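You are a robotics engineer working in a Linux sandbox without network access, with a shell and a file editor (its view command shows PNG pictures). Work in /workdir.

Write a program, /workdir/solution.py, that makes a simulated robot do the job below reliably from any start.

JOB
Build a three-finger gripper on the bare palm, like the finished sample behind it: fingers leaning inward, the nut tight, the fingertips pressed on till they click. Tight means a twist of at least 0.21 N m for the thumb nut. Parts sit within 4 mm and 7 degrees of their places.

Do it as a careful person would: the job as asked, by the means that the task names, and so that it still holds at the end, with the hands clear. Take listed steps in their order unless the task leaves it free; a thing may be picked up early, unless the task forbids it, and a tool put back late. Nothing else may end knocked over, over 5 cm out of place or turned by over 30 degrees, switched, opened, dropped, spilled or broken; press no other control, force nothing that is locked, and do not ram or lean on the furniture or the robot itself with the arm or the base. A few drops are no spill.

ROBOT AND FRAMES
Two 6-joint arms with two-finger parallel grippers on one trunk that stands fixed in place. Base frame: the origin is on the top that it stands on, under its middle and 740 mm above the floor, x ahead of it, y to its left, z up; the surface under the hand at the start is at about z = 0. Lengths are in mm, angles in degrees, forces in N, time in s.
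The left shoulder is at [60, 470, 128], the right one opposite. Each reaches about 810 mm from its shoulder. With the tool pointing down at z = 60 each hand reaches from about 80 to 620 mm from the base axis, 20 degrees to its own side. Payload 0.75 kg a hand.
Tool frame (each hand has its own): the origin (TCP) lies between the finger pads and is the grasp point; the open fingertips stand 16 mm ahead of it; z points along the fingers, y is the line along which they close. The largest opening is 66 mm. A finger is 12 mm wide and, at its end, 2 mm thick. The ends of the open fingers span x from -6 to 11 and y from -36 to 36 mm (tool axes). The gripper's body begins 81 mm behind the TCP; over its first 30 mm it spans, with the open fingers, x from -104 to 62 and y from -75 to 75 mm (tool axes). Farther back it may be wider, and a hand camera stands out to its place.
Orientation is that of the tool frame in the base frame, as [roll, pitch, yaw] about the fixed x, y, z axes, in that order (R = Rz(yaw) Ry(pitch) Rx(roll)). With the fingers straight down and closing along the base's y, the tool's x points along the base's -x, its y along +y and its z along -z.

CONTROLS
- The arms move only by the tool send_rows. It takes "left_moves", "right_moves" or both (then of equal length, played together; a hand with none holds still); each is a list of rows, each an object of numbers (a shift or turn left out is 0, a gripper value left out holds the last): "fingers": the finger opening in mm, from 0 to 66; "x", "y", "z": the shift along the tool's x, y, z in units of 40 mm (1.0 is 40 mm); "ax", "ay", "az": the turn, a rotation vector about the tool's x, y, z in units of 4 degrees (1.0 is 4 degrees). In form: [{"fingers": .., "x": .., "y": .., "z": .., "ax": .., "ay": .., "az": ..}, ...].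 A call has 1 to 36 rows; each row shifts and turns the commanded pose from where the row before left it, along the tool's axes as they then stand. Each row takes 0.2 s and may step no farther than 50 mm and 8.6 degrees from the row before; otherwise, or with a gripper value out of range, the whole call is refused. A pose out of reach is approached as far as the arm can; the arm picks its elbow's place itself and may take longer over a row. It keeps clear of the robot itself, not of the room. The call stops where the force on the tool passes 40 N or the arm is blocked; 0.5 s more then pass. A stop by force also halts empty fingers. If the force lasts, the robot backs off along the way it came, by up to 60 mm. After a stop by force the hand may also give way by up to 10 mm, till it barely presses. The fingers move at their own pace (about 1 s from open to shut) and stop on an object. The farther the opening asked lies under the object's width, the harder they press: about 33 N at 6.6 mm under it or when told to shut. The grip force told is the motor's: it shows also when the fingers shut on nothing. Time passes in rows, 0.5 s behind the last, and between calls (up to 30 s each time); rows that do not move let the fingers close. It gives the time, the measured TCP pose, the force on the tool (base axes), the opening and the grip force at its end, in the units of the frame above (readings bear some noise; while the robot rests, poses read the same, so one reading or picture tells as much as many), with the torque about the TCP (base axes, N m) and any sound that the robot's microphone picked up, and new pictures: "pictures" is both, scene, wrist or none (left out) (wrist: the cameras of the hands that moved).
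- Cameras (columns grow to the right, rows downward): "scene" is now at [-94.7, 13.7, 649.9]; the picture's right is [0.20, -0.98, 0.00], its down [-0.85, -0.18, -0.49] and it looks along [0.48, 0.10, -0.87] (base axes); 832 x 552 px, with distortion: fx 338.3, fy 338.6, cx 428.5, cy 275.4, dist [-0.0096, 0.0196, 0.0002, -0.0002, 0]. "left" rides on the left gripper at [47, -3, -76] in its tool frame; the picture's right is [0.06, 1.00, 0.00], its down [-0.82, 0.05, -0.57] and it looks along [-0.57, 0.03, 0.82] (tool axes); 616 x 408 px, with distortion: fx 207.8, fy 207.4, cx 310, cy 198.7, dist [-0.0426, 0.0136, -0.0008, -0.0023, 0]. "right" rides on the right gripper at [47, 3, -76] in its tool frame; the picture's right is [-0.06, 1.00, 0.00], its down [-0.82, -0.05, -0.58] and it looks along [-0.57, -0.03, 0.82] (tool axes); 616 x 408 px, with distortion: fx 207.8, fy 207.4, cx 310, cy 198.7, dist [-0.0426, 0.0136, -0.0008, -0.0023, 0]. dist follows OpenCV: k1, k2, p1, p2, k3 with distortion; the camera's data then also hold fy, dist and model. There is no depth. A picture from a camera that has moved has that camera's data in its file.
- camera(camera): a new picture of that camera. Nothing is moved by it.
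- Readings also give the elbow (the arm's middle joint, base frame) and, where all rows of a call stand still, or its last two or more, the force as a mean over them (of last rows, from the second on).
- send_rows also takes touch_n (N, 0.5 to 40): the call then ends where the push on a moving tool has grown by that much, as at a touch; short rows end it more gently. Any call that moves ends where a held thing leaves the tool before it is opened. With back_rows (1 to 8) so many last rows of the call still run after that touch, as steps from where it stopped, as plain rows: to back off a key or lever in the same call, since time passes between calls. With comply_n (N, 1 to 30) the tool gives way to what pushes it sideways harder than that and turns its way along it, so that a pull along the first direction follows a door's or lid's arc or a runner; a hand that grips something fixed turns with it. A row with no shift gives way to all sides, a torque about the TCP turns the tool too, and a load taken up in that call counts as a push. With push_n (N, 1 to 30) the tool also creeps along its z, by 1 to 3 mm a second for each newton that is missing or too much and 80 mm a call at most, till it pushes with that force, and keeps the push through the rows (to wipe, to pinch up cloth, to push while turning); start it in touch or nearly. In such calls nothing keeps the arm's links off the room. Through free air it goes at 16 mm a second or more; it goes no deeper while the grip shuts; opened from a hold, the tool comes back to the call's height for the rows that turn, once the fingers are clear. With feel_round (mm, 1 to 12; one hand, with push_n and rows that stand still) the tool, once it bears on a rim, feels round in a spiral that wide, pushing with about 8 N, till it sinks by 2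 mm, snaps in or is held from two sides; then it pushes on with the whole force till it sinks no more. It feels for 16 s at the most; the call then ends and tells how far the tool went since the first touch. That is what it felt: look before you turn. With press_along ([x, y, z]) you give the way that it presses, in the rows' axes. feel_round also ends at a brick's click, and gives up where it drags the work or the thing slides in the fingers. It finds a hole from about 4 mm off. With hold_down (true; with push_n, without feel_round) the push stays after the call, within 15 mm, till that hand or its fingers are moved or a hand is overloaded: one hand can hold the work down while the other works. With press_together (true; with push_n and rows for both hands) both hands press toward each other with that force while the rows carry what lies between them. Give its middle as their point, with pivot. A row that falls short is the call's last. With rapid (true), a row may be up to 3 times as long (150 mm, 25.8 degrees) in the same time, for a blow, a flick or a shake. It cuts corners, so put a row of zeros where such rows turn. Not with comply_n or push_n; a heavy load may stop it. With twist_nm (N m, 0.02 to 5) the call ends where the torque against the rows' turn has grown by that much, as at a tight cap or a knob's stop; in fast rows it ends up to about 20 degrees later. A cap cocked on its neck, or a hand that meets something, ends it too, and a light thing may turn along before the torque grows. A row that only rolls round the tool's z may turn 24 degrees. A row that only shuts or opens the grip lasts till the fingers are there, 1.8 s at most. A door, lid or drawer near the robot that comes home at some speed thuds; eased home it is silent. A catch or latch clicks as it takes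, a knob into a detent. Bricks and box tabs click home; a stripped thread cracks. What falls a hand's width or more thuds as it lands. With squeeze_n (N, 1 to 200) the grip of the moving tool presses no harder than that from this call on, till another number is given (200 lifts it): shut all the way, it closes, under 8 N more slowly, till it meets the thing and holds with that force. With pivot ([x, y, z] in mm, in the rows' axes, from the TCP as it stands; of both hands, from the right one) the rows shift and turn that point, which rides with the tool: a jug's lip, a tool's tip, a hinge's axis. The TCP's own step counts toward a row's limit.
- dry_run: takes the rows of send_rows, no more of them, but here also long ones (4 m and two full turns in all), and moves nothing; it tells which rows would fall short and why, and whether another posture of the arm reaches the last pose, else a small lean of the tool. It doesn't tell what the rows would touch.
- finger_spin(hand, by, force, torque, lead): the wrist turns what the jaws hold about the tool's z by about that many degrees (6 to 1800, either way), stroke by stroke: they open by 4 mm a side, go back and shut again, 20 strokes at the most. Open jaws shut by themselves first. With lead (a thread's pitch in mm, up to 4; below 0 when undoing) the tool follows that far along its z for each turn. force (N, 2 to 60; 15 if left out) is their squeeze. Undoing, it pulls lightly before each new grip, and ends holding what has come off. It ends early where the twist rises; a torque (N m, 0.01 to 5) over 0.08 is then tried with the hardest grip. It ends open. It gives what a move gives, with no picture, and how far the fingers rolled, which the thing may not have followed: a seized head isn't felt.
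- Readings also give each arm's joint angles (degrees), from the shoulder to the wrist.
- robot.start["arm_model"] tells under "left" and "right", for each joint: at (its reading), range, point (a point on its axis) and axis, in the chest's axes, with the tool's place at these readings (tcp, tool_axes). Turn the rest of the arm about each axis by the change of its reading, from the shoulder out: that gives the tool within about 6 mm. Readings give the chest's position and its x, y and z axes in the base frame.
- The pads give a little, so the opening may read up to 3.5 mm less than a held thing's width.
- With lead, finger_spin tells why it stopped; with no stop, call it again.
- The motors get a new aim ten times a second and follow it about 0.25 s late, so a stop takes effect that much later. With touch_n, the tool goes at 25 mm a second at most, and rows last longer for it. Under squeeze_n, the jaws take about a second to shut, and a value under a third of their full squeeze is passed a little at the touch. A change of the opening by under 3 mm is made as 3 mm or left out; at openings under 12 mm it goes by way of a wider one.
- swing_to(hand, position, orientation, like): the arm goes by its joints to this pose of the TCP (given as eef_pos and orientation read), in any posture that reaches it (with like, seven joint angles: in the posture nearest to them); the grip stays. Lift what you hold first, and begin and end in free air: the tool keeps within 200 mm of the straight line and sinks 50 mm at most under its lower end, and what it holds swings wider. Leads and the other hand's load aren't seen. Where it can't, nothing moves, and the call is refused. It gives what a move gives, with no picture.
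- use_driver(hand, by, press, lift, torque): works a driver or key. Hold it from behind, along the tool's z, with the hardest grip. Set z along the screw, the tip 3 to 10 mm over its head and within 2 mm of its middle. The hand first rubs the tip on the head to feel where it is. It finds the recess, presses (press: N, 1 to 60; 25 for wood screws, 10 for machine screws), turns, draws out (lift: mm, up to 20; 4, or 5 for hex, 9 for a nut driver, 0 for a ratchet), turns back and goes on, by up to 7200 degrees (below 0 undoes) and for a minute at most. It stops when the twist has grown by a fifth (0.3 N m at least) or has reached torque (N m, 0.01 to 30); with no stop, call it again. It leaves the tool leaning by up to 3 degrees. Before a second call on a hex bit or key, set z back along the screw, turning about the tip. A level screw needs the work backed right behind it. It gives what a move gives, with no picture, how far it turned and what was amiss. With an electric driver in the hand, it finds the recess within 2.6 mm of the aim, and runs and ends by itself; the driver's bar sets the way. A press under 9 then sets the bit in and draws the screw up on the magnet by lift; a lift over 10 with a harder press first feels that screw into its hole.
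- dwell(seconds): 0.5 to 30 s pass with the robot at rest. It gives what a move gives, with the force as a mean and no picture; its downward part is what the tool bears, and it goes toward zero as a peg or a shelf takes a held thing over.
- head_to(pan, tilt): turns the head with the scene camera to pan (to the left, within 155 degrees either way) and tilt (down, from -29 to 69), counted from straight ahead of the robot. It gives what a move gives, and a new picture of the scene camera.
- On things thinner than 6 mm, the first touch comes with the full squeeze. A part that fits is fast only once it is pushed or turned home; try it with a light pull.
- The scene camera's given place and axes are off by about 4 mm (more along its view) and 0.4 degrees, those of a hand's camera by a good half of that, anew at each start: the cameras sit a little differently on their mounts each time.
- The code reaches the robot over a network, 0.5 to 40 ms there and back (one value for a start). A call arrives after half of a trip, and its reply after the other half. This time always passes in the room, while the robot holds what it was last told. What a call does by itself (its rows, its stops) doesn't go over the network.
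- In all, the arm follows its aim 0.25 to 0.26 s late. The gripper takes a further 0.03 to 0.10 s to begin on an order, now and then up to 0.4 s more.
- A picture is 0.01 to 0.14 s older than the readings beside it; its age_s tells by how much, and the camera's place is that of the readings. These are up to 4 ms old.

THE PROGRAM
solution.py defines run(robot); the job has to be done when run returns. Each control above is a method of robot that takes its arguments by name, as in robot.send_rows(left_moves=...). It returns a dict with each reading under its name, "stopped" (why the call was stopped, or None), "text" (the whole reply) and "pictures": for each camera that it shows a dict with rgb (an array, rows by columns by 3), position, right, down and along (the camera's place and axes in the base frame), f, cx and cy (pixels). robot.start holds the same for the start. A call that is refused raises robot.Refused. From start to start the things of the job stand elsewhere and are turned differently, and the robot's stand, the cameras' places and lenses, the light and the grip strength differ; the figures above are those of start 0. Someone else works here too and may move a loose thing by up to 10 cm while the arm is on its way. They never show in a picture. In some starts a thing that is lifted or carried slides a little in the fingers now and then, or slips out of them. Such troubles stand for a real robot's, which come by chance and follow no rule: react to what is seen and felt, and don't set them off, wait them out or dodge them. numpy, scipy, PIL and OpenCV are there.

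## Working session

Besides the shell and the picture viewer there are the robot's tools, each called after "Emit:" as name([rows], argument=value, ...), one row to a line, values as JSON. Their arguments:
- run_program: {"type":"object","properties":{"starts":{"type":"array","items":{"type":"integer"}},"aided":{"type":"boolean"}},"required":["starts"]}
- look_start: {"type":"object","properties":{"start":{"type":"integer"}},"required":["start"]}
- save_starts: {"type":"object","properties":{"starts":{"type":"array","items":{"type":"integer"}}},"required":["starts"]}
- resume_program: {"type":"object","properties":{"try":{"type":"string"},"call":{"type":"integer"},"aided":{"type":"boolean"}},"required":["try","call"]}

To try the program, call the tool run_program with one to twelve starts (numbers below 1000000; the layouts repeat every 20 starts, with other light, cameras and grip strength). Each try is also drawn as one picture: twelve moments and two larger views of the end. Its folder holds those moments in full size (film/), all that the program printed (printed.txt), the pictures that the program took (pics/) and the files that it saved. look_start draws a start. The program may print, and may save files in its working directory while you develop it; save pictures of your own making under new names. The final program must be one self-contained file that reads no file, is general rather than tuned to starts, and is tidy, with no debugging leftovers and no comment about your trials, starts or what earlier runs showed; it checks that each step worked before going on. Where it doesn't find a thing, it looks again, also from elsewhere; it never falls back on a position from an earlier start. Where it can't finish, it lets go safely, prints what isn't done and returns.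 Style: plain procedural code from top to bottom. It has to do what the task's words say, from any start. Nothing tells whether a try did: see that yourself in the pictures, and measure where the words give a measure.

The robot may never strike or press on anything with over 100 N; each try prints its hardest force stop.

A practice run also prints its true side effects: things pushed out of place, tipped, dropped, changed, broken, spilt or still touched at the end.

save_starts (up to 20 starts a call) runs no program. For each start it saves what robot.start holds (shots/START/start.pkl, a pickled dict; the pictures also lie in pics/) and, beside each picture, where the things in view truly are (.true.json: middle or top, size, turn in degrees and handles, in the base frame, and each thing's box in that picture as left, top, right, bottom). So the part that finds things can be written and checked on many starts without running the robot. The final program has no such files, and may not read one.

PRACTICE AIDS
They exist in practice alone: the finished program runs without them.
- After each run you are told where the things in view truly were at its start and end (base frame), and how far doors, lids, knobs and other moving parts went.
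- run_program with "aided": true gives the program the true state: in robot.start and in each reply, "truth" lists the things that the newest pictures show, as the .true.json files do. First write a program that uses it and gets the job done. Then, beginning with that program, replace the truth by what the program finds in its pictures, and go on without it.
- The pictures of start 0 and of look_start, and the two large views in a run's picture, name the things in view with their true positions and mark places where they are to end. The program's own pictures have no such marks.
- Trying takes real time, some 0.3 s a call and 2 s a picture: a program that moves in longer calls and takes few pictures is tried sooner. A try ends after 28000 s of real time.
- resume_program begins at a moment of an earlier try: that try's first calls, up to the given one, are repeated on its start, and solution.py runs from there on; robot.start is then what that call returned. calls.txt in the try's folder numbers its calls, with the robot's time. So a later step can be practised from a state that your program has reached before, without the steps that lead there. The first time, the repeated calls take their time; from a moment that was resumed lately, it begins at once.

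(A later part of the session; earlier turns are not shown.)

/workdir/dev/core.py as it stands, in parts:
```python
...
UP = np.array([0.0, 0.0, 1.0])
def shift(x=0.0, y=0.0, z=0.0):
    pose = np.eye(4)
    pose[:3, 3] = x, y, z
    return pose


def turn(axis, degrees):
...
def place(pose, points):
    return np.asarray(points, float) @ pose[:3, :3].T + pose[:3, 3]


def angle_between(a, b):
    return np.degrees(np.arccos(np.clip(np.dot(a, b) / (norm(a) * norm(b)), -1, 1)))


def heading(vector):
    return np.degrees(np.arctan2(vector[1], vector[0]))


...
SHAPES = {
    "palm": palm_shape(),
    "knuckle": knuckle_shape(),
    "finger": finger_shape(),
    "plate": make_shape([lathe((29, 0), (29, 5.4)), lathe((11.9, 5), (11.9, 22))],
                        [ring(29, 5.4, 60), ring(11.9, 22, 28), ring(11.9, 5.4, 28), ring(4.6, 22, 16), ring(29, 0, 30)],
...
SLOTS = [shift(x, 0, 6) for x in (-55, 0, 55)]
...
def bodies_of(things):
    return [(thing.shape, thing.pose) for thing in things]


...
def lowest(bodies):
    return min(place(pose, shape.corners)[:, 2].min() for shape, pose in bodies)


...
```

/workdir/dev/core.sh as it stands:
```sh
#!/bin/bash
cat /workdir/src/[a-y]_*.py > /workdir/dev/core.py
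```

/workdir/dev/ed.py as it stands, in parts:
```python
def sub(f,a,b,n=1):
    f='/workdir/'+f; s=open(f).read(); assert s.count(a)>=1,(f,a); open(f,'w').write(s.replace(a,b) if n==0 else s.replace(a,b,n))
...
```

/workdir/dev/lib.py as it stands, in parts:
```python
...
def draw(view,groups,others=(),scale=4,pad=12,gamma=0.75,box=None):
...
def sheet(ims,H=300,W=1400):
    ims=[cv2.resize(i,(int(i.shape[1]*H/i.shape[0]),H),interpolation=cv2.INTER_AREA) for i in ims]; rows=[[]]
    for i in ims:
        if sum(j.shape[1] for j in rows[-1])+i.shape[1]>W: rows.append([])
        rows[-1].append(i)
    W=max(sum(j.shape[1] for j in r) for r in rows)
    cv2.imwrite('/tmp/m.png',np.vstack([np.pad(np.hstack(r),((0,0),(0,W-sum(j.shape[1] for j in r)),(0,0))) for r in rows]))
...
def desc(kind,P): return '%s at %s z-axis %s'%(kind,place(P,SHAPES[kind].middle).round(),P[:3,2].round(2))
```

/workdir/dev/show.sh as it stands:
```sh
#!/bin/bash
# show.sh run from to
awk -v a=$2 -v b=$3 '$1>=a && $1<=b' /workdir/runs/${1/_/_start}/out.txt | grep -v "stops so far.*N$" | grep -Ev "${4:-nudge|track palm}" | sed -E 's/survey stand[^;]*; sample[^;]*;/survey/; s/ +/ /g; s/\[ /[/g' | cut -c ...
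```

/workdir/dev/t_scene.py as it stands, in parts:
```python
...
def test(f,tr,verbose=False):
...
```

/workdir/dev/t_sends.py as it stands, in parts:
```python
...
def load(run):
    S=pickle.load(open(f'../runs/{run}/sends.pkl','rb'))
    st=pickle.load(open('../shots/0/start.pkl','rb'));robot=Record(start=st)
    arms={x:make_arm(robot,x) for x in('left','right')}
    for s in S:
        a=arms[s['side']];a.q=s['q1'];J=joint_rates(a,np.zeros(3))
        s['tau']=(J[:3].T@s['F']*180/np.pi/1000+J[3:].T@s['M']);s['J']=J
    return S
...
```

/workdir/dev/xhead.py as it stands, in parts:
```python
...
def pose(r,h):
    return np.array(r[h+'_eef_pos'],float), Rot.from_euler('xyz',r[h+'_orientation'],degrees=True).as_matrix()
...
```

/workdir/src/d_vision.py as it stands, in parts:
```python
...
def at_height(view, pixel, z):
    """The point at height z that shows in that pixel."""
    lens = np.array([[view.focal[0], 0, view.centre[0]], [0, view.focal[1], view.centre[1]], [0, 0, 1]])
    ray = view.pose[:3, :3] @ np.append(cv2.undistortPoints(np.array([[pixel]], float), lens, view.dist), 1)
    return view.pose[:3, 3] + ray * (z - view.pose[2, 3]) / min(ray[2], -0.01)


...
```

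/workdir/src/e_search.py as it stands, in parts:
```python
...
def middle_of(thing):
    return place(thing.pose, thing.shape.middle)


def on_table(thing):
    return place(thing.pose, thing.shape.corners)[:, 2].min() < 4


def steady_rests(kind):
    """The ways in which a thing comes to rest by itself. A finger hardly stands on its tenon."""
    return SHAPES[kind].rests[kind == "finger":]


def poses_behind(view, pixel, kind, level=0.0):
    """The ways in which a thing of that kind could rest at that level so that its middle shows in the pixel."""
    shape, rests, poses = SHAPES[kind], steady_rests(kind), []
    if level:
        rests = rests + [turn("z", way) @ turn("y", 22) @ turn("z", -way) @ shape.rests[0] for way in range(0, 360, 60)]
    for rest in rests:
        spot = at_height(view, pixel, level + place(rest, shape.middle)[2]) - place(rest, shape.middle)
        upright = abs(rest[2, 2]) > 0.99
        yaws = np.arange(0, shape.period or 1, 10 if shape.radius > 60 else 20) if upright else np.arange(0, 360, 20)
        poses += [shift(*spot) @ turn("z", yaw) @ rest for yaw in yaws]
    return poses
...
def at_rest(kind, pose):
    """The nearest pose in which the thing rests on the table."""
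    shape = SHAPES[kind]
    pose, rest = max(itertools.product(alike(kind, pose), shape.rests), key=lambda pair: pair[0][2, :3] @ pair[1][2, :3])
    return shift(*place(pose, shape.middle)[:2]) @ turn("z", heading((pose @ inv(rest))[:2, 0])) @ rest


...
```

View /tmp/m.png

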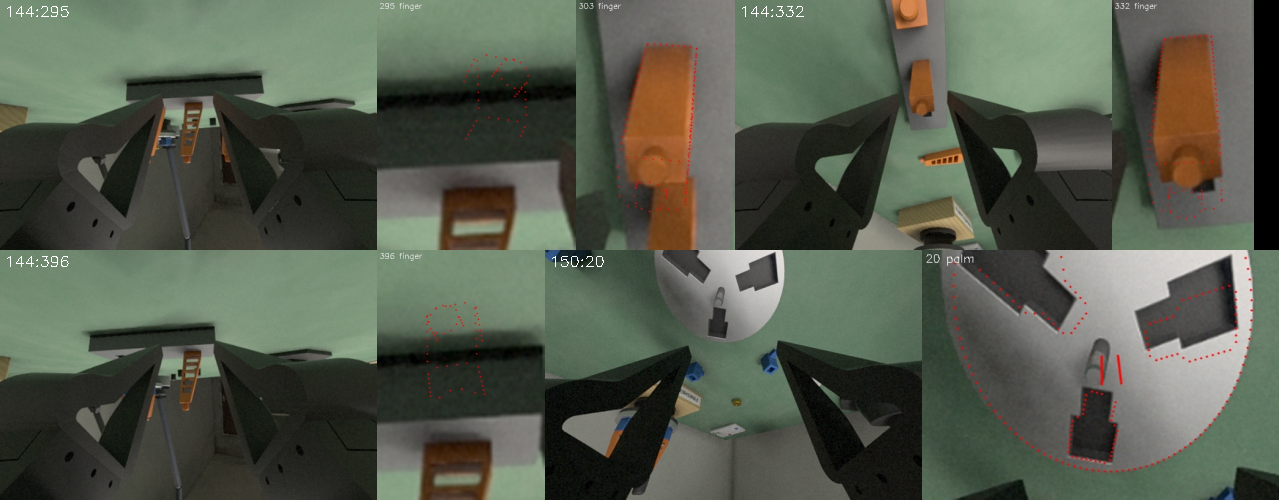

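```bash
cd /workdir; export OMP_NUM_THREADS=1 OPENBLAS_NUM_THREADS=1; grep survey runs/023_start144/out.txt | cut -c1-420 | head -3; dev/show.sh 023_150 36 60 "nudge|lower|grip|back_off|line_up|survey|mount" 180 | head -12; grep -n "true\|truly" runs/023_start144/*.txt | head -3; cat dev/t_scene.py; cat /tmp/list.txt | wc; H=420 python3 dev/pic.py 023_144:5 023_144:300
```

```text
  5 survey stand 519 128 0/0; sample* 519 128 0/0; palm 161 -55 39/0; plate 386 -41 0/0; knuckle 118 230 82/0; knuckle 363 231 -1/0; knuckle 289 -134 -172/0; nut 262 119 0/0; holder 335 -291 68/0; finger 334 -273 -123/90; finger 355 -222 -117/90; finger 309 -336 76/90; tip 100 -178 0/0; tip 91 -239 -0/0; tip 32 -101 0/0
300 survey stand 520 124 0/0; sample* 520 124 0/0; palm 163 -59 38/0; plate* 162 -59 38/0; knuckle* 169 -108 -82/0; knuckle* 201 -30 38/0; knuckle* 118 -41 158/0; nut* 163 -60 38/0; holder 337 -295 68/0; finger 356 -226 -117/90; finger 311 -339 76/90; tip 101 -181 0/0; tip 92 -242 -0/0; tip 34 -104 0/0; finger 333 -277 -110/1
327 survey stand 520 124 0/0; sample* 520 124 0/0; palm 163 -59 38/0; plate* 162 -59 38/0; knuckle* 169 -108 -82/0; knuckle* 201 -30 38/0; knuckle* 118 -41 158/0; nut* 163 -60 38/0; holder 337 -295 68/0; finger 311 -339 76/90; tip 101 -181 0/0; tip 92 -242 -0/0; tip 34 -104 0/0; finger 334 -104 -115/90; finger 334 -278 -109/1
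 36 track palm share 1.00 amt 216 cover 0.91 [-0.17 0.76 -0.4 -0.23 0.02 0.04]
 36 misfit 1.51 [-0.19 -0.64 1.02 1.56 -1.14 2.28 -0. -0. 0. -0. -0. 0. ]
 40 track palm share 0.97 amt 185 cover 0.91 [-0.1 -23.05 -0.64 -3.04 1.58 3.82]
 40 misfit 1.53 [0.34 -0.63 0.99 1.56 -1.14 2.25 0.92 0.86 -1.31 -0.79 -2.91 4.32]
 42 track palm share 1.00 amt 202 cover 0.91 [-0.48 -1.51 -1.27 0.16 -0. 0.08]
 42 misfit 1.57 [0. -0.58 0.93 1.56 -1.13 2.21 1.14 0.37 -0.6 -0.81 -3.08 4.85]
 44 track palm share 0.91 amt 219 cover 0.86 [-1.08 1.97 0.28 0.21 0.39 0.32]
 44 misfit 1.59 [0.11 -0.56 0.9 1.56 -1.13 2.18 1.03 0.2 -0.3 -0.79 -3.41 4.58]
 46 track palm share 0.81 amt 173 cover 0.84 [-0.38 1.49 1.15 0.49 -0.1 0.36]
 46 misfit 1.67 [0.08 -0.49 0.79 1.56 -1.12 2.08 0.91 0.13 -0.15 -0.64 -3.4 4.37]
 48 track palm share 1.00 amt 209 cover 0.91 [-0.69 -0.24 -0.68 0.23 0.23 0.09]
 48 misfit 1.68 [0.06 -0.47 0.77 1.56 -1.11 2.06 0.93 0.08 -0.1 -0.68 -3.41 4.42]
from lib import *
def fixed(): return [make_thing('mast',np.eye(4))]+[make_thing('base',shift(60,y,0)) for y in (470,-470)]
def test(f,tr,verbose=False):
    v=view_of(f);things=fixed();t0=time.time();out=[]
    truth=[true_pose(t)+(t['tilt'],) for t in tr if t['name'] in KIND]
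    for k,n in WANTED.items():
        new=[]
        if k=='finger':
            for h in [t for t in things if t.kind=='holder']: new+=fingers_in(v,h,things)
        if len(new)<n: new+=[make_thing(k,f.pose) for f in search(v,k,things+new,n-len(new))]
        things+=new
        if k=='stand' and new: things.append(make_thing('sample',new[0].pose))
        s=''
        for t in new:
            c=[(norm((p[:3,3]-t.pose[:3,3])[:2]),p) for kk,p,_ in truth if kk==k]
            e=''
            if c:
                d,p=min(c,key=lambda x:x[0]);per=t.shape.period
                y=(heading(t.pose[:2,0])-heading(p[:2,0])+per/2)%per-per/2 if per else 0
                bad=d>20 or abs(y)>12 or t.pose[2,2]<.99
                e='%s%.0f/%.0f/%.0f'%('!!' if bad else '',d,y,angle_between(t.pose[:3,2],UP))
            if verbose or '!!' in e: s+=' %s'%e
        if len(new)<n: s+=' MISSING %d'%(n-len(new))
        if s: out.append(k+s)
    print(f,'%.1fs'%(time.time()-t0),' | '.join(out),flush=True)
    return v,things
if __name__=='__main__':
    for s in sys.argv[1:]:
        if s.isdigit(): v,things=test(f'../shots/{s}/pics/000_scene.png',json.load(open(f'../shots/{s}/pics/000_scene.true.json'))['things'])
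        else: v,things=test(s,json.load(open(f'../shots/{int(s.split("start")[1].split("/")[0])%20}/pics/000_scene.true.json'))['things'])
    cv2.imwrite('/tmp/a.png',draw(v,[bodies_of([t]) for t in things if len(t.shape.edges)],scale=3))
      1      35    1287
023_144:5 006_scene.png 5
023_144:300 341_scene.png 300
```

View /tmp/m.png

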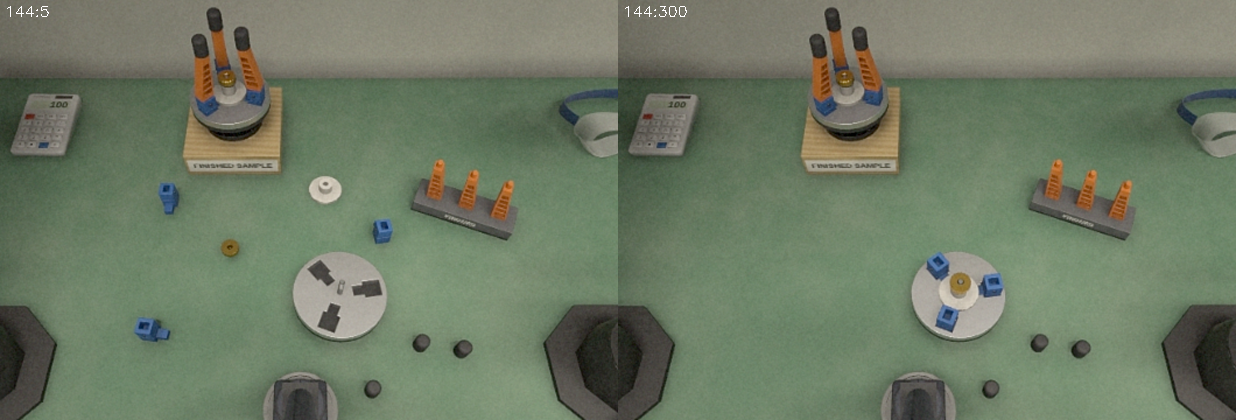

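```bash
cd /workdir/dev; export OMP_NUM_THREADS=1 OPENBLAS_NUM_THREADS=1; ./core.sh; cat /tmp/list.txt | tr ' ' '\n' | head -40 | tr '\n' ' '; cat > /tmp/t.py <<'E'
import sys; sys.path.insert(0,'/workdir/dev')
from lib import *
import t_scene
tr=json.load(open('../shots/4/pics/000_scene.true.json'))['things']
for t in tr:
    if t['name'] in ('finger holder','gripper finger'): print(t['name'],t['centre'],t['yaw'],t.get('size'))
v,things=t_scene.test('../runs/023_start144/pics/006_scene.png',tr,True)
h=[t for t in things if t.kind=='holder'][0]; print(desc('holder',h.pose),heading(h.pose[:2,0]))
row=[(SHAPES['finger'],h.pose@s@turn('z',180)) for s in SLOTS]
row0=[(SHAPES['finger'],h.pose@s) for s in SLOTS]
sheet([draw(v,[bodies_of([h])],scale=5,pad=40),draw(v,[bodies_of([h])+row],scale=5,pad=40),draw(v,[bodies_of([h])+row0],scale=5,pad=40)],H=400)
E
python3 /tmp/t.py
```

```text
runs/016_start0/pics/006_scene.png runs/016_start2/pics/006_scene.png runs/016_start6/pics/006_scene.png runs/016_start14/pics/006_scene.png runs/016_start17/pics/005_scene.png runs/017_start101/pics/005_scene.png runs/017_start103/pics/006_scene.png runs/017_start104/pics/006_scene.png runs/017_start105/pics/006_scene.png runs/020_start107/pics/006_scene.png runs/017_start108/pics/006_scene.png runs/017_start109/pics/007_scene.png runs/017_start110/pics/006_scene.png runs/017_start111/pics/006_scene.png runs/017_start112/pics/005_scene.png runs/017_start113/pics/006_scene.png runs/017_start115/pics/006_scene.png runs/019_start116/pics/006_scene.png runs/019_start118/pics/006_scene.png runs/019_start119/pics/006_scene.png runs/020_start120/pics/006_scene.png runs/022_start121/pics/007_scene.png runs/020_start122/pics/006_scene.png runs/021_start123/pics/006_scene.png runs/022_start124/pics/006_scene.png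 runs/020_start125/pics/006_scene.png runs/020_start126/pics/006_scene.png runs/022_start127/pics/006_scene.png runs/022_start128/pics/006_scene.png runs/021_start129/pics/006_scene.png runs/022_start130/pics/005_scene.png runs/022_start131/pics/006_scene.png runs/022_start132/pics/007_scene.png runs/022_start133/pics/006_scene.png runs/020_start134/pics/006_scene.png gripper finger [363.0, -229.0, 55.0] -112.0 [31.0, 18.0, 98.0]
gripper finger [342.0, -280.0, 55.0] -112.0 [31.0, 18.0, 98.0]
gripper finger [321.0, -331.0, 55.0] -112.0 [31.0, 18.0, 98.0]
finger holder [341.0, -283.0, 12.0] -112.0 [170.0, 56.0, 24.0]
../runs/023_start144/pics/006_scene.png 4.9s stand  | palm 3/-0/0 | plate 4/0/0 | knuckle 3/-1/0 3/1/0 3/0/0 | nut 4/0/0 | holder 10/0/0 | finger !!12/-11/90 !!12/-5/90 !!10/-172/90 | tip 3/0/0 3/0/0 2/0/0
holder at [ 335. -291.   12.] z-axis [ 0. -0.  1.] 68.08580369692625
```

View /tmp/m.png

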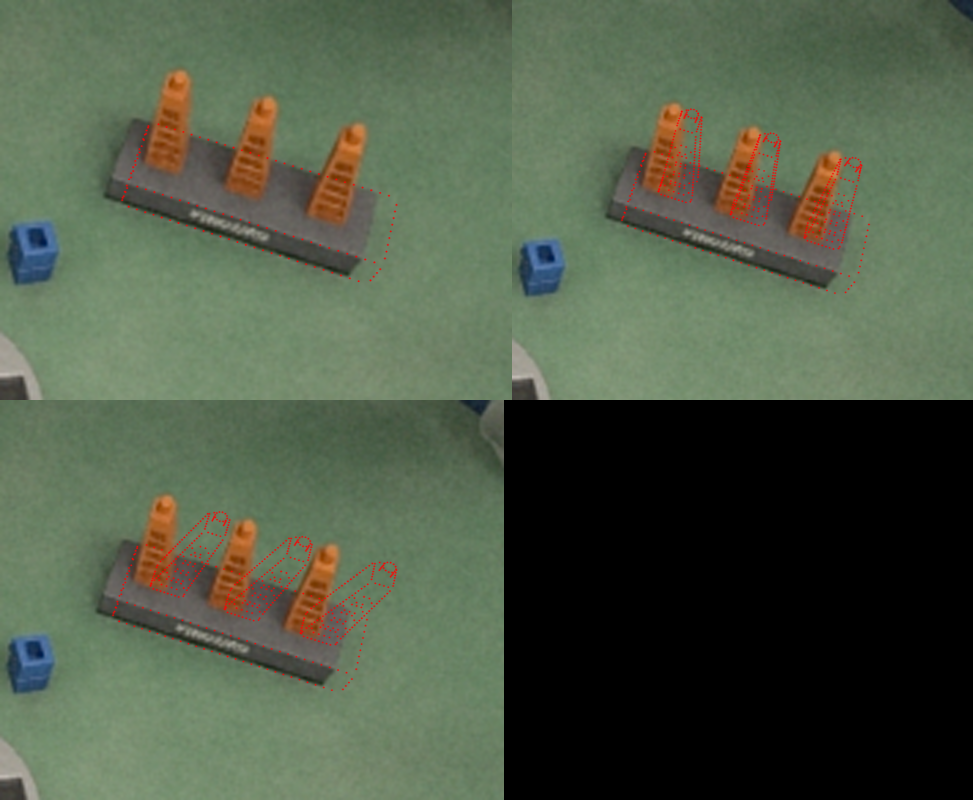

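```bash
cd /workdir; export OMP_NUM_THREADS=1 OPENBLAS_NUM_THREADS=1; dev/show.sh 023_150 400 492 "nudge|track palm|lower|grip|back_off|line_up|survey" 170 | head -50; H=250 python3 dev/pic.py 023_150:409 023_150:412 023_150:420 023_150:f437:first 023_150:f44 023_150:482
```

```text
401 mount
402 TROUBLE in TEST : drop finger [406. -196. 152.]
403 >> send_rows {} heard: thud
409 plan finger right pitch -60 w 18.0 cost 25.99 from [387.44 -186.38 18.16] to [360.13 -407.98 2.22] seat tilt 105>2 3.8s real 596s
412 track finger share 0.32 amt 31 cover 0.30 [-44.49 15.62 -0.22 -0.01 -0.3 7.91]
412 TROUBLE in first_look : the finger is not where it was seen
417 plan finger right pitch -60 w 18.0 cost 25.96 from [387.39 -186.31 18.16] to [360.13 -407.98 2.22] seat tilt 105>2 3.9s real 621s
420 track finger share 0.34 amt 34 cover 0.37 [-38.37 15.21 -0.03 -0.02 -0.05 2.15]
420 TROUBLE in first_look : the finger is not where it was seen
426 plan finger right pitch -60 w 18.0 cost 24.64 from [386.88 -185.37 18.13] to [360.13 -407.98 2.22] seat tilt 105>2 4.2s real 661s
429 track finger share 0.24 amt 20 cover 0.41 [-38.64 22.51 -0.25 -0.21 -0.25 -0.45]
429 TROUBLE in first_look : the finger is not where it was seen
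436 inspect
444 seatfit finger share 0.90 cover 0.82 [-0.59 -0.56 0.48 -0.34 0.42 -0.15] True
444 seatfit finger share 0.94 cover 0.83 [0.14 0.15 -0.3 0.34 0.15 -0. ] True
444 seatfit finger share 0.13 cover 0.00 [-0.55 -1.22 1.89 -0.76 0.37 -0.06] False
444 seatfit finger share 0.19 cover 0.00 [0.12 -1.03 -0.16 -1.84 -0.18 -1.8 ] False
444 seatfit finger share 0.46 cover 0.00 [0.08 -0.93 2.84 -0.49 -0.02 -0.16] False
445 look_around
448 plan finger right pitch 0 w 18.0 cost 16.36 from [239.41 -32.92 65.02] to [319.59 -10.53 65.17] seat tilt 1>1 5.2s real 730s
451 track finger share 0.75 amt 41 cover 0.62 [0.33 0.69 1.91 0.49 0.07 0.55]
451 first finger share 0.76 [243. -34. 116.] tilt 1
451 pick
453 track finger share 0.67 amt 46 cover 0.55 [-0.67 -0.46 -0.08 -0.31 0.24 -0.07]
459 mount
471 let_go
474 seatfit finger share 0.80 cover 0.90 [0.56 -0.42 -0.56 -0.15 -0.38 0.57] True
474 SEATED finger None
474 plan finger right pitch 45 w 18.0 cost 11.53 from [431.35 -291.98 10.47] to [238.77 -32.87 66.12] seat tilt 85>0 5.0s real 772s
476 >> send_rows {} stopped in row 19 (right hand): the force on the tool passed its limit at 58 N (the readings are from after the stop); the commanded pose is now the m
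476 TROUBLE in send : the right arm stopped in row 19 (right hand): the force on the tool passed its limit at 58 N (the readings are from after the stop); the commanded p
482 track finger share 0.06 amt 5 cover 0.05 [-8.4 7.06 -0.08 -0.02 -0. 2.33]
482 plan finger right pitch 90 w 18.0 cost 20.06 from [410.01 -194.96 10.42] to [169.1 -120. 10.48] RELAY tilt 85>85 4.9s real 791s
485 track finger share 0.85 amt 113 cover 0.85 [0.54 -0.01 0.24 0.43 -0.4 0.78]
485 first finger share 0.89 [368. -182. 9.] tilt 105
485 TROUBLE in approach : replan
485 plan finger right pitch -105 w 18.0 cost 30.73 from [413.76 -196.08 18.16] to [85.9 -85.9 18.14] RELAY tilt 105>105 3.7s real 802s
488 track finger share 0.82 amt 82 cover 0.87 [-0.27 -0.18 0.07 0.16 -0.19 -0.08]
488 first finger share 0.85 [364. -181. 11.] tilt 85
488 TROUBLE in approach : replan
488 plan finger right pitch 90 w 18.0 cost 20.1 from [410.78 -195.45 10.31] to [169.1 -120. 10.48] RELAY tilt 85>85 5.0s real 814s
491 track finger share 0.87 amt 92 cover 0.85 [-0.14 0.27 0.21 0.01 -0.23 0.08]
491 first finger share 0.86 [364. -180. 12.] tilt 85
491 pick
023_150:409 453_scene.png 409
023_150:412 456_right.png 412
023_150:420 464_right.png 420
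023_150:482 528_scene.png 482
```

View /tmp/m.png

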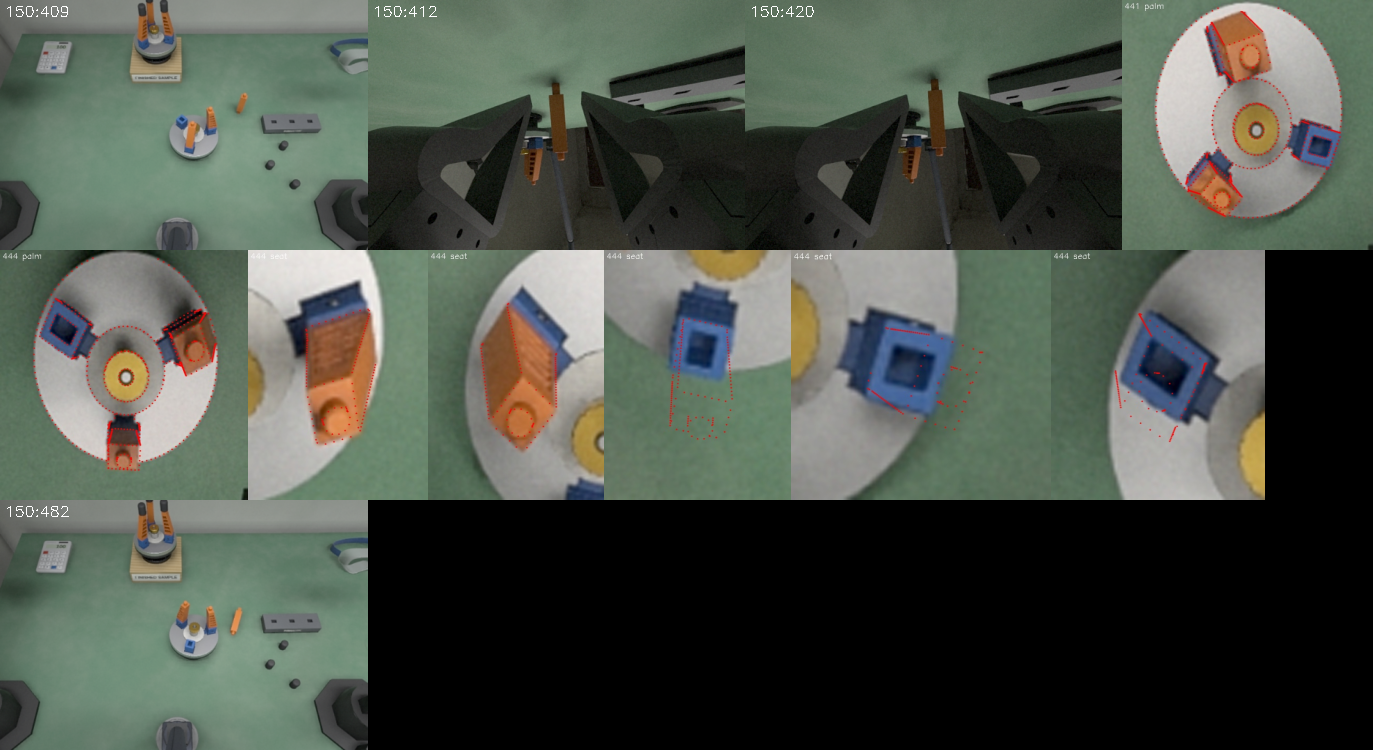

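```bash
cd /workdir; export OMP_NUM_THREADS=1 OPENBLAS_NUM_THREADS=1; dev/show.sh 023_145 392 545 "nudge|track|lower|grip|back_off|line_up|survey|seatfit|TROUBLE in approach" 150 | head -50; H=230 python3 dev/pic.py 023_145:399 023_145:402 023_145:f405:first 023_145:423 023_145:431 023_145:467 023_145:f467:first 023_145:493 023_145:f49:first 023_145:f50:first
```

```text
392 TROUBLE in TEST : drop finger [373. -198. 154.]
399 plan finger right pitch 15 w 18.0 cost 1.55 from [327.52 -176.73 60.19] to [340.76 -131.65 66.03] seat tilt 25>1 0.9s real 581s
402 first finger share 0.56 [353. -165. 89.] tilt 23
402 plan finger right pitch 0 w 18.0 cost 1.36 from [364.59 -182.58 44.94] to [340.76 -131.65 66.03] seat tilt 23>1 0.9s real 591s
405 first finger share 0.59 [353. -167. 77.] tilt 24
405 pick
415 TROUBLE in pick : the jaws shut to 0 mm on the finger
420 plan finger right pitch 105 w 18.0 cost 22.9 from [357.98 -228.31 10.49] to [185.28 25.28 10.48] RELAY tilt 85>85 2.5s real 616s
423 TROUBLE in first_look : the finger is not where it was seen
428 plan finger right pitch 15 w 18.0 cost 1.53 from [330.02 -176.07 61.77] to [340.76 -131.65 66.03] seat tilt 24>1 0.8s real 637s
431 TROUBLE in first_look : the finger is not where it was seen
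436 plan finger right pitch -15 w 18.0 cost 3.37 from [332.7 -188.56 68.52] to [395.09 -67.39 66.46] seat tilt 48>1 0.8s real 660s
439 TROUBLE in first_look : the finger is not where it was seen
444 plan finger right pitch 105 w 18.0 cost 22.6 from [358.75 -226.91 10.49] to [185.28 25.28 10.48] RELAY tilt 85>85 2.6s real 687s
447 TROUBLE in first_look : the finger is not where it was seen
455 inspect
464 look_around
464 plan finger right pitch -30 w 18.0 cost 3.35 from [364.26 -193.21 53.95] to [395.1 -66.33 65.5 ] seat tilt 38>1 0.8s real 750s
467 first finger share 0.60 [358. -183. 71.] tilt 29
467 TROUBLE in plan : nothing
467 shove
474 TROUBLE in shove : the finger had to be pushed clear
481 inspect
490 look_around
490 plan finger right pitch -15 w 18.0 cost 3.28 from [363.29 -147.63 54.25] to [312.18 -51.68 65.01] seat tilt 44>1 0.9s real 810s
493 first finger share 0.43 [348. -199. 94.] tilt 133
493 plan finger right pitch 120 w 18.0 cost 22.84 from [326.6 -225.32 129.76] to [245.28 65.28 10.48] RELAY tilt 133>85 3.3s real 833s
496 first finger share 0.79 [362. -169. 65.] tilt 96
496 plan finger right pitch 60 w 18.0 cost 12.78 from [357.37 -120.9 73.55] to [340.47 -130.95 65.86] seat tilt 96>1 4.1s real 847s
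499 first finger share 0.76 [364. -173. 48.] tilt 130
499 plan finger right pitch -105 w 18.0 cost 24.28 from [358.54 -133.72 77.09] to [105.9 114.1 18.14] RELAY tilt 130>105 3.0s real 861s
502 first finger share 0.80 [365. -181. 44.] tilt 49
502 plan finger right pitch 45 w 18.0 cost 6.67 from [371.14 -219.7 14. ] to [340.47 -130.95 65.86] seat tilt 49>1 0.8s real 873s
505 first finger share 0.85 [365. -172. 48.] tilt 112
505 plan finger right pitch 105 w 18.0 cost 20.84 from [357.27 -128.67 69.71] to [185.28 25.28 10.48] RELAY tilt 112>85 3.6s real 901s
509 first finger share 0.81 [366. -181. 41.] tilt 63
509 plan finger right pitch -60 w 18.0 cost 9.31 from [373.15 -222.58 15.76] to [312.18 -51.68 65.01] seat tilt 63>1 2.2s real 923s
513 first finger share 0.87 [365. -179. 46.] tilt 37
513 plan finger right pitch 30 w 18.0 cost 3.85 from [371.11 -210.55 8.8 ] to [340.47 -130.95 65.86] seat tilt 37>1 0.9s real 961s
516 first finger share 0.85 [364. -171. 47.] tilt 138
516 plan finger right pitch -120 w 18.0 cost 25.71 from [358.1 -135.86 81.38] to [145.9 -34.1 18.14] RELAY tilt 138>105 3.3s real 992s
519 first finger share 0.85 [364. -170. 46.] tilt 139
519 pick
529 put_down
535 let_go
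537 plan finger left pitch -60 w 18.0 cost 16.11 from [143.48 -32.6 18.14] to [340.47 -130.95 65.86] seat tilt 105>1 4.8s real 1035s
542 first finger share 0.70 [182. 4. 12.] tilt 85
542 plan finger right pitch 60 w 18.0 cost 13.8 from [216.2 38.75 10.54] to [340.47 -130.95 65.86] seat tilt 85>1 5.3s real 1056s
023_145:399 443_scene.png 399
023_145:402 446_right.png 402
023_145:423 468_right.png 423
023_145:431 476_right.png 431
023_145:467 512_right.png 467
023_145:493 539_right.png 493
```

View /tmp/m.png

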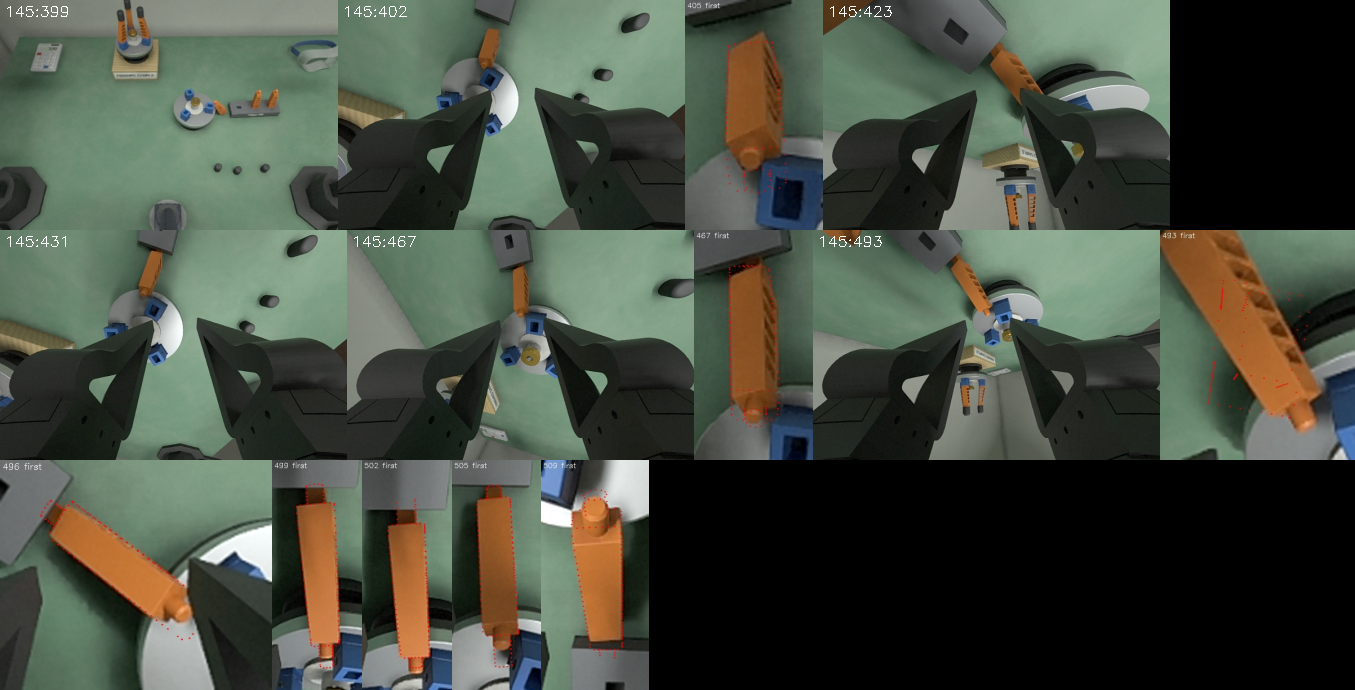

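```bash
cd /workdir; export OMP_NUM_THREADS=1 OPENBLAS_NUM_THREADS=1; dev/show.sh 023_149 368 600 "nudge|track|lower|back_off|line_up|survey|seatfit|TROUBLE in approach|grip" 150 | head -30; dev/show.sh 023_149 383 412 "nudge|track|back_off|survey|seatfit" 150 | head -30;  dev/show.sh 023_149 800 850 "nudge|track|lower|back_off|line_up|survey|seatfit|TROUBLE in approach|grip" 150 | head -30; H=230 python3 dev/pic.py 023_149:375 023_149:f37:first 023_149:f38:grip 023_149:f39 023_149:819 023_149:f81:first 023_149:827
```

```text
368 TROUBLE in TEST : drop finger [299. -125. 235.]
374 plan finger left pitch -135 w 24.4 cost 38.46 from [315.94 -82.65 71.32] to [269. 63.35 9. ] RELAY tilt 92>90 3.0s real 537s
377 first finger share 0.67 [287. -122. 75.] tilt 92
377 pick
386 put_down
391 let_go
393 plan finger right pitch -45 w 20.0 cost 15.11 from [268.33 64.44 9. ] to [265.96 -78.31 65.75] seat tilt 90>0 5.7s real 572s
398 first finger share 0.66 [220. 63. 10.] tilt 91
398 pick
408 mount
484 TROUBLE in mount : the finger does not go in
489 plan finger right pitch -45 w 20.0 cost 10.42 from [258.59 -76.78 88.72] to [258.73 -74.15 64.56] seat tilt 0>1 1.8s real 695s
489 mount
571 TROUBLE in mount : the finger does not go in
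576 put_down
580 let_go
583 plan finger right pitch 0 w 18.0 cost 0.3 from [151. 24.88 0. ] to [258.91 -73.11 64.88] seat tilt 0>1 1.0s real 804s
586 first finger share 0.87 [131. 22. 9.] tilt 90
586 plan finger left pitch -90 w 20.0 cost 24.63 from [178.2 10.07 9.33] to [349. 63.35 9. ] RELAY tilt 90>90 5.5s real 817s
590 first finger share 0.83 [133. 25. 9.] tilt 90
590 pick
600 put_down
386 grip share 0.72 amt 39 change [-1.46 -0.15 12.96] vs plan [-2.15 0.39 -1.16 0.03 13.02 0.48] open 23.4
386 put_down
388 grip share 0.77 amt 42 change [-0.3 -1.23 -3.96] vs plan [-2.37 0.35 -2.54 0.13 9.06 0.57] open 23.4
391 let_go
393 plan finger right pitch -45 w 20.0 cost 15.11 from [268.33 64.44 9. ] to [265.96 -78.31 65.75] seat tilt 90>0 5.7s real 572s
398 first finger share 0.66 [220. 63. 10.] tilt 91
398 pick
408 grip share 0.47 amt 65 change [0.92 -1.3 -5.25] vs plan [0.43 0.22 -0.1 -0.09 -5.31 -0.11] open 21.1
408 mount
409 line_up
410 grip share 0.63 amt 51 change [3.6 0.71 14.49] vs plan [3.98 -0.27 0.5 -0.83 9.18 -0.06] open 21.1
807 >> send_rows {} heard: snap
807 let_go
810 SEATED tip None
810 plan tip right pitch 15 w 22.0 cost 1.86 from [316.5 -334.07 28.36] to [231.67 -139.21 155.31] seat tilt 31>1 1.1s real 1134s
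813 first tip share 0.73 [311. -188. 11.] tilt 90
813 plan tip right pitch 120 w 22.0 cost 24.51 from [322.45 -195.73 11.03] to [129.55 70.45 11. ] RELAY tilt 90>90 4.3s real 1144s
816 first tip share 0.66 [312. -190. 11.] tilt 90
816 plan tip right pitch 45 w 22.0 cost 11.08 from [301.22 -181.56 10.97] to [231.67 -139.21 155.31] seat tilt 90>1 6.8s real 1159s
819 TROUBLE in first_look : the tip is not where it was seen
824 plan tip right pitch 15 w 22.0 cost 2.94 from [308.82 -282.58 27.12] to [231.67 -139.21 155.31] seat tilt 28>1 1.0s real 1183s
827 TROUBLE in first_look : the tip is not where it was seen
833 plan tip right pitch 120 w 22.0 cost 26.67 from [300.37 -321.23 43.42] to [129.55 70.45 11. ] RELAY tilt 145>90 6.5s real 1215s
836 TROUBLE in first_look : the tip is not where it was seen
842 plan tip right pitch 15 w 22.0 cost 1.67 from [316.76 -334.31 28.13] to [231.67 -139.21 155.31] seat tilt 26>1 0.8s real 1239s
845 first tip share 0.74 [312. -188. 11.] tilt 90
845 plan tip right pitch 120 w 22.0 cost 24.52 from [322.43 -195.61 11.03] to [129.55 70.45 11. ] RELAY tilt 90>90 4.1s real 1250s
848 first tip share 0.49 [311. -189. 11.] tilt 90
848 pick
023_149:375 416_scene.png 374
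023_149:819 874_right.png 819
023_149:827 882_right.png 827
```

View /tmp/m.png

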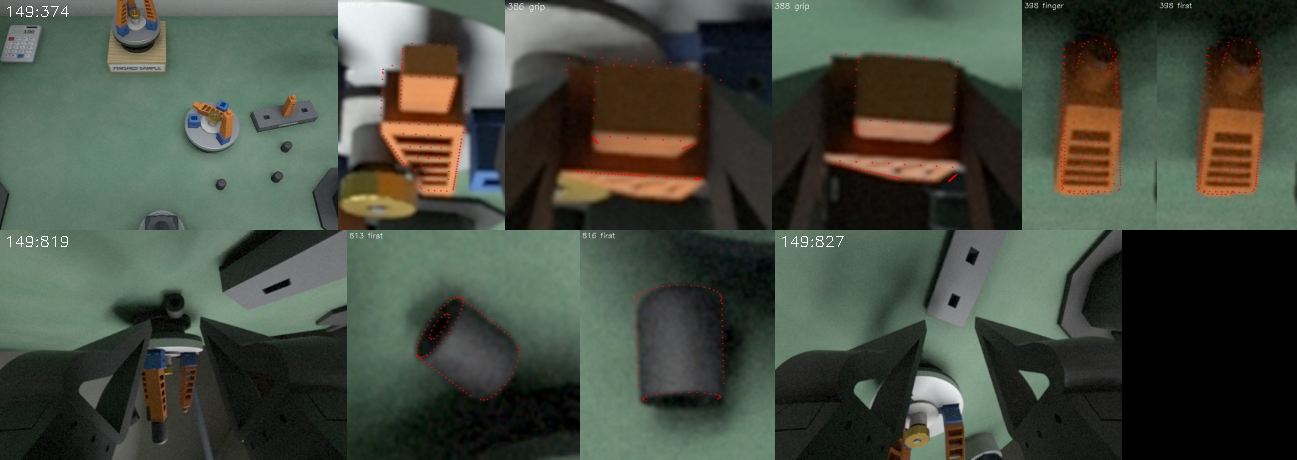

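```bash
cd /workdir; export OMP_NUM_THREADS=1 OPENBLAS_NUM_THREADS=1; cp -r src dev/keep/src_run023; grep -n "firmness" src/*.py | cut -c1-100; cat > /tmp/e.py <<'E'
from ed import *
sub('src/e_search.py','''def on_table(thing):
    return place(thing.pose, thing.shape.corners)[:, 2].min() < 4


def steady_rests(kind):
    """The ways in which a thing comes to rest by itself. A finger hardly stands on its tenon."""
    return SHAPES[kind].rests[kind == "finger":]


def poses_behind(view, pixel, kind, level=0.0):
    """The ways in which a thing of that kind could rest at that level so that its middle shows in the pixel."""
    shape, rests, poses = SHAPES[kind], steady_rests(kind), []
    if level:
        rests = rests + [turn("z", way) @ turn("y", 22) @ turn("z", -way) @ shape.rests[0] for way in range(0, 360, 60)]
    for rest in rests:
        spot = at_height(view, pixel, level + place(rest, shape.middle)[2]) - place(rest, shape.middle)
''','''def on_table(thing):
    """Whether the thing rests on the table alone, and does not lean or lie on something."""
    rest = at_rest(thing.kind, thing.pose)
    return abs((middle_of(thing) - place(rest, thing.shape.middle))[2]) < 4 and angle_between(rest[:3, 2], thing.pose[:3, 2]) < 7


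def leanings(kind):
    """Ways in which a part may lean on something, with its lowest corner at the height 0."""
    ways, tilts = (0, 90, 180) if kind == "knuckle" else (0,), (25, 45, 65, 80) if kind == "finger" else (22, 45)
    poses = [turn("y", tilt) @ turn("z", way) for way in ways for tilt in tilts]
    return [shift(z=-lowest([(SHAPES[kind], pose)])) @ pose for pose in poses]


def poses_behind(view, pixel, kind, rests, level):
    """The poses that a thing could have, in one of these rests at that level, so that its middle shows in the pixel."""
    shape, poses = SHAPES[kind], []
    for rest in rests:
        spot = at_height(view, pixel, level + place(rest, shape.middle)[2]) - place(rest, shape.middle) + level * UP * 0
''')
E
sed -n 1,12p dev/ed.py; grep -n "def lowest" src/*
```

```text
src/d_vision.py:150:    step, firmness, share, amount = np.array(start, float), np.zeros((6, 6)), 0.
src/d_vision.py:156:            return Record(change=change, share=0.0, amount=0.0, firmness=firmnes
src/d_vision.py:163:            firmness = rates.T @ (rates * trust[:, None])
src/d_vision.py:164:            more = np.linalg.solve(firmness + prior, rates.T @ (trust * offsets)
src/d_vision.py:168:    return Record(change=frame @ from_step(step) @ inv(frame), share=share, amou
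def sub(f,a,b,n=1):
    f='/workdir/'+f; s=open(f).read(); assert s.count(a)>=1,(f,a); open(f,'w').write(s.replace(a,b) if n==0 else s.replace(a,b,n))
def between(f,a,b,new):
    f='/workdir/'+f; s=open(f).read(); i=s.index(a); j=s.index(b,i) if b else len(s); open(f,'w').write(s[:i]+new+s[j:])
src/f_paths.py:23:def lowest(bodies):
```

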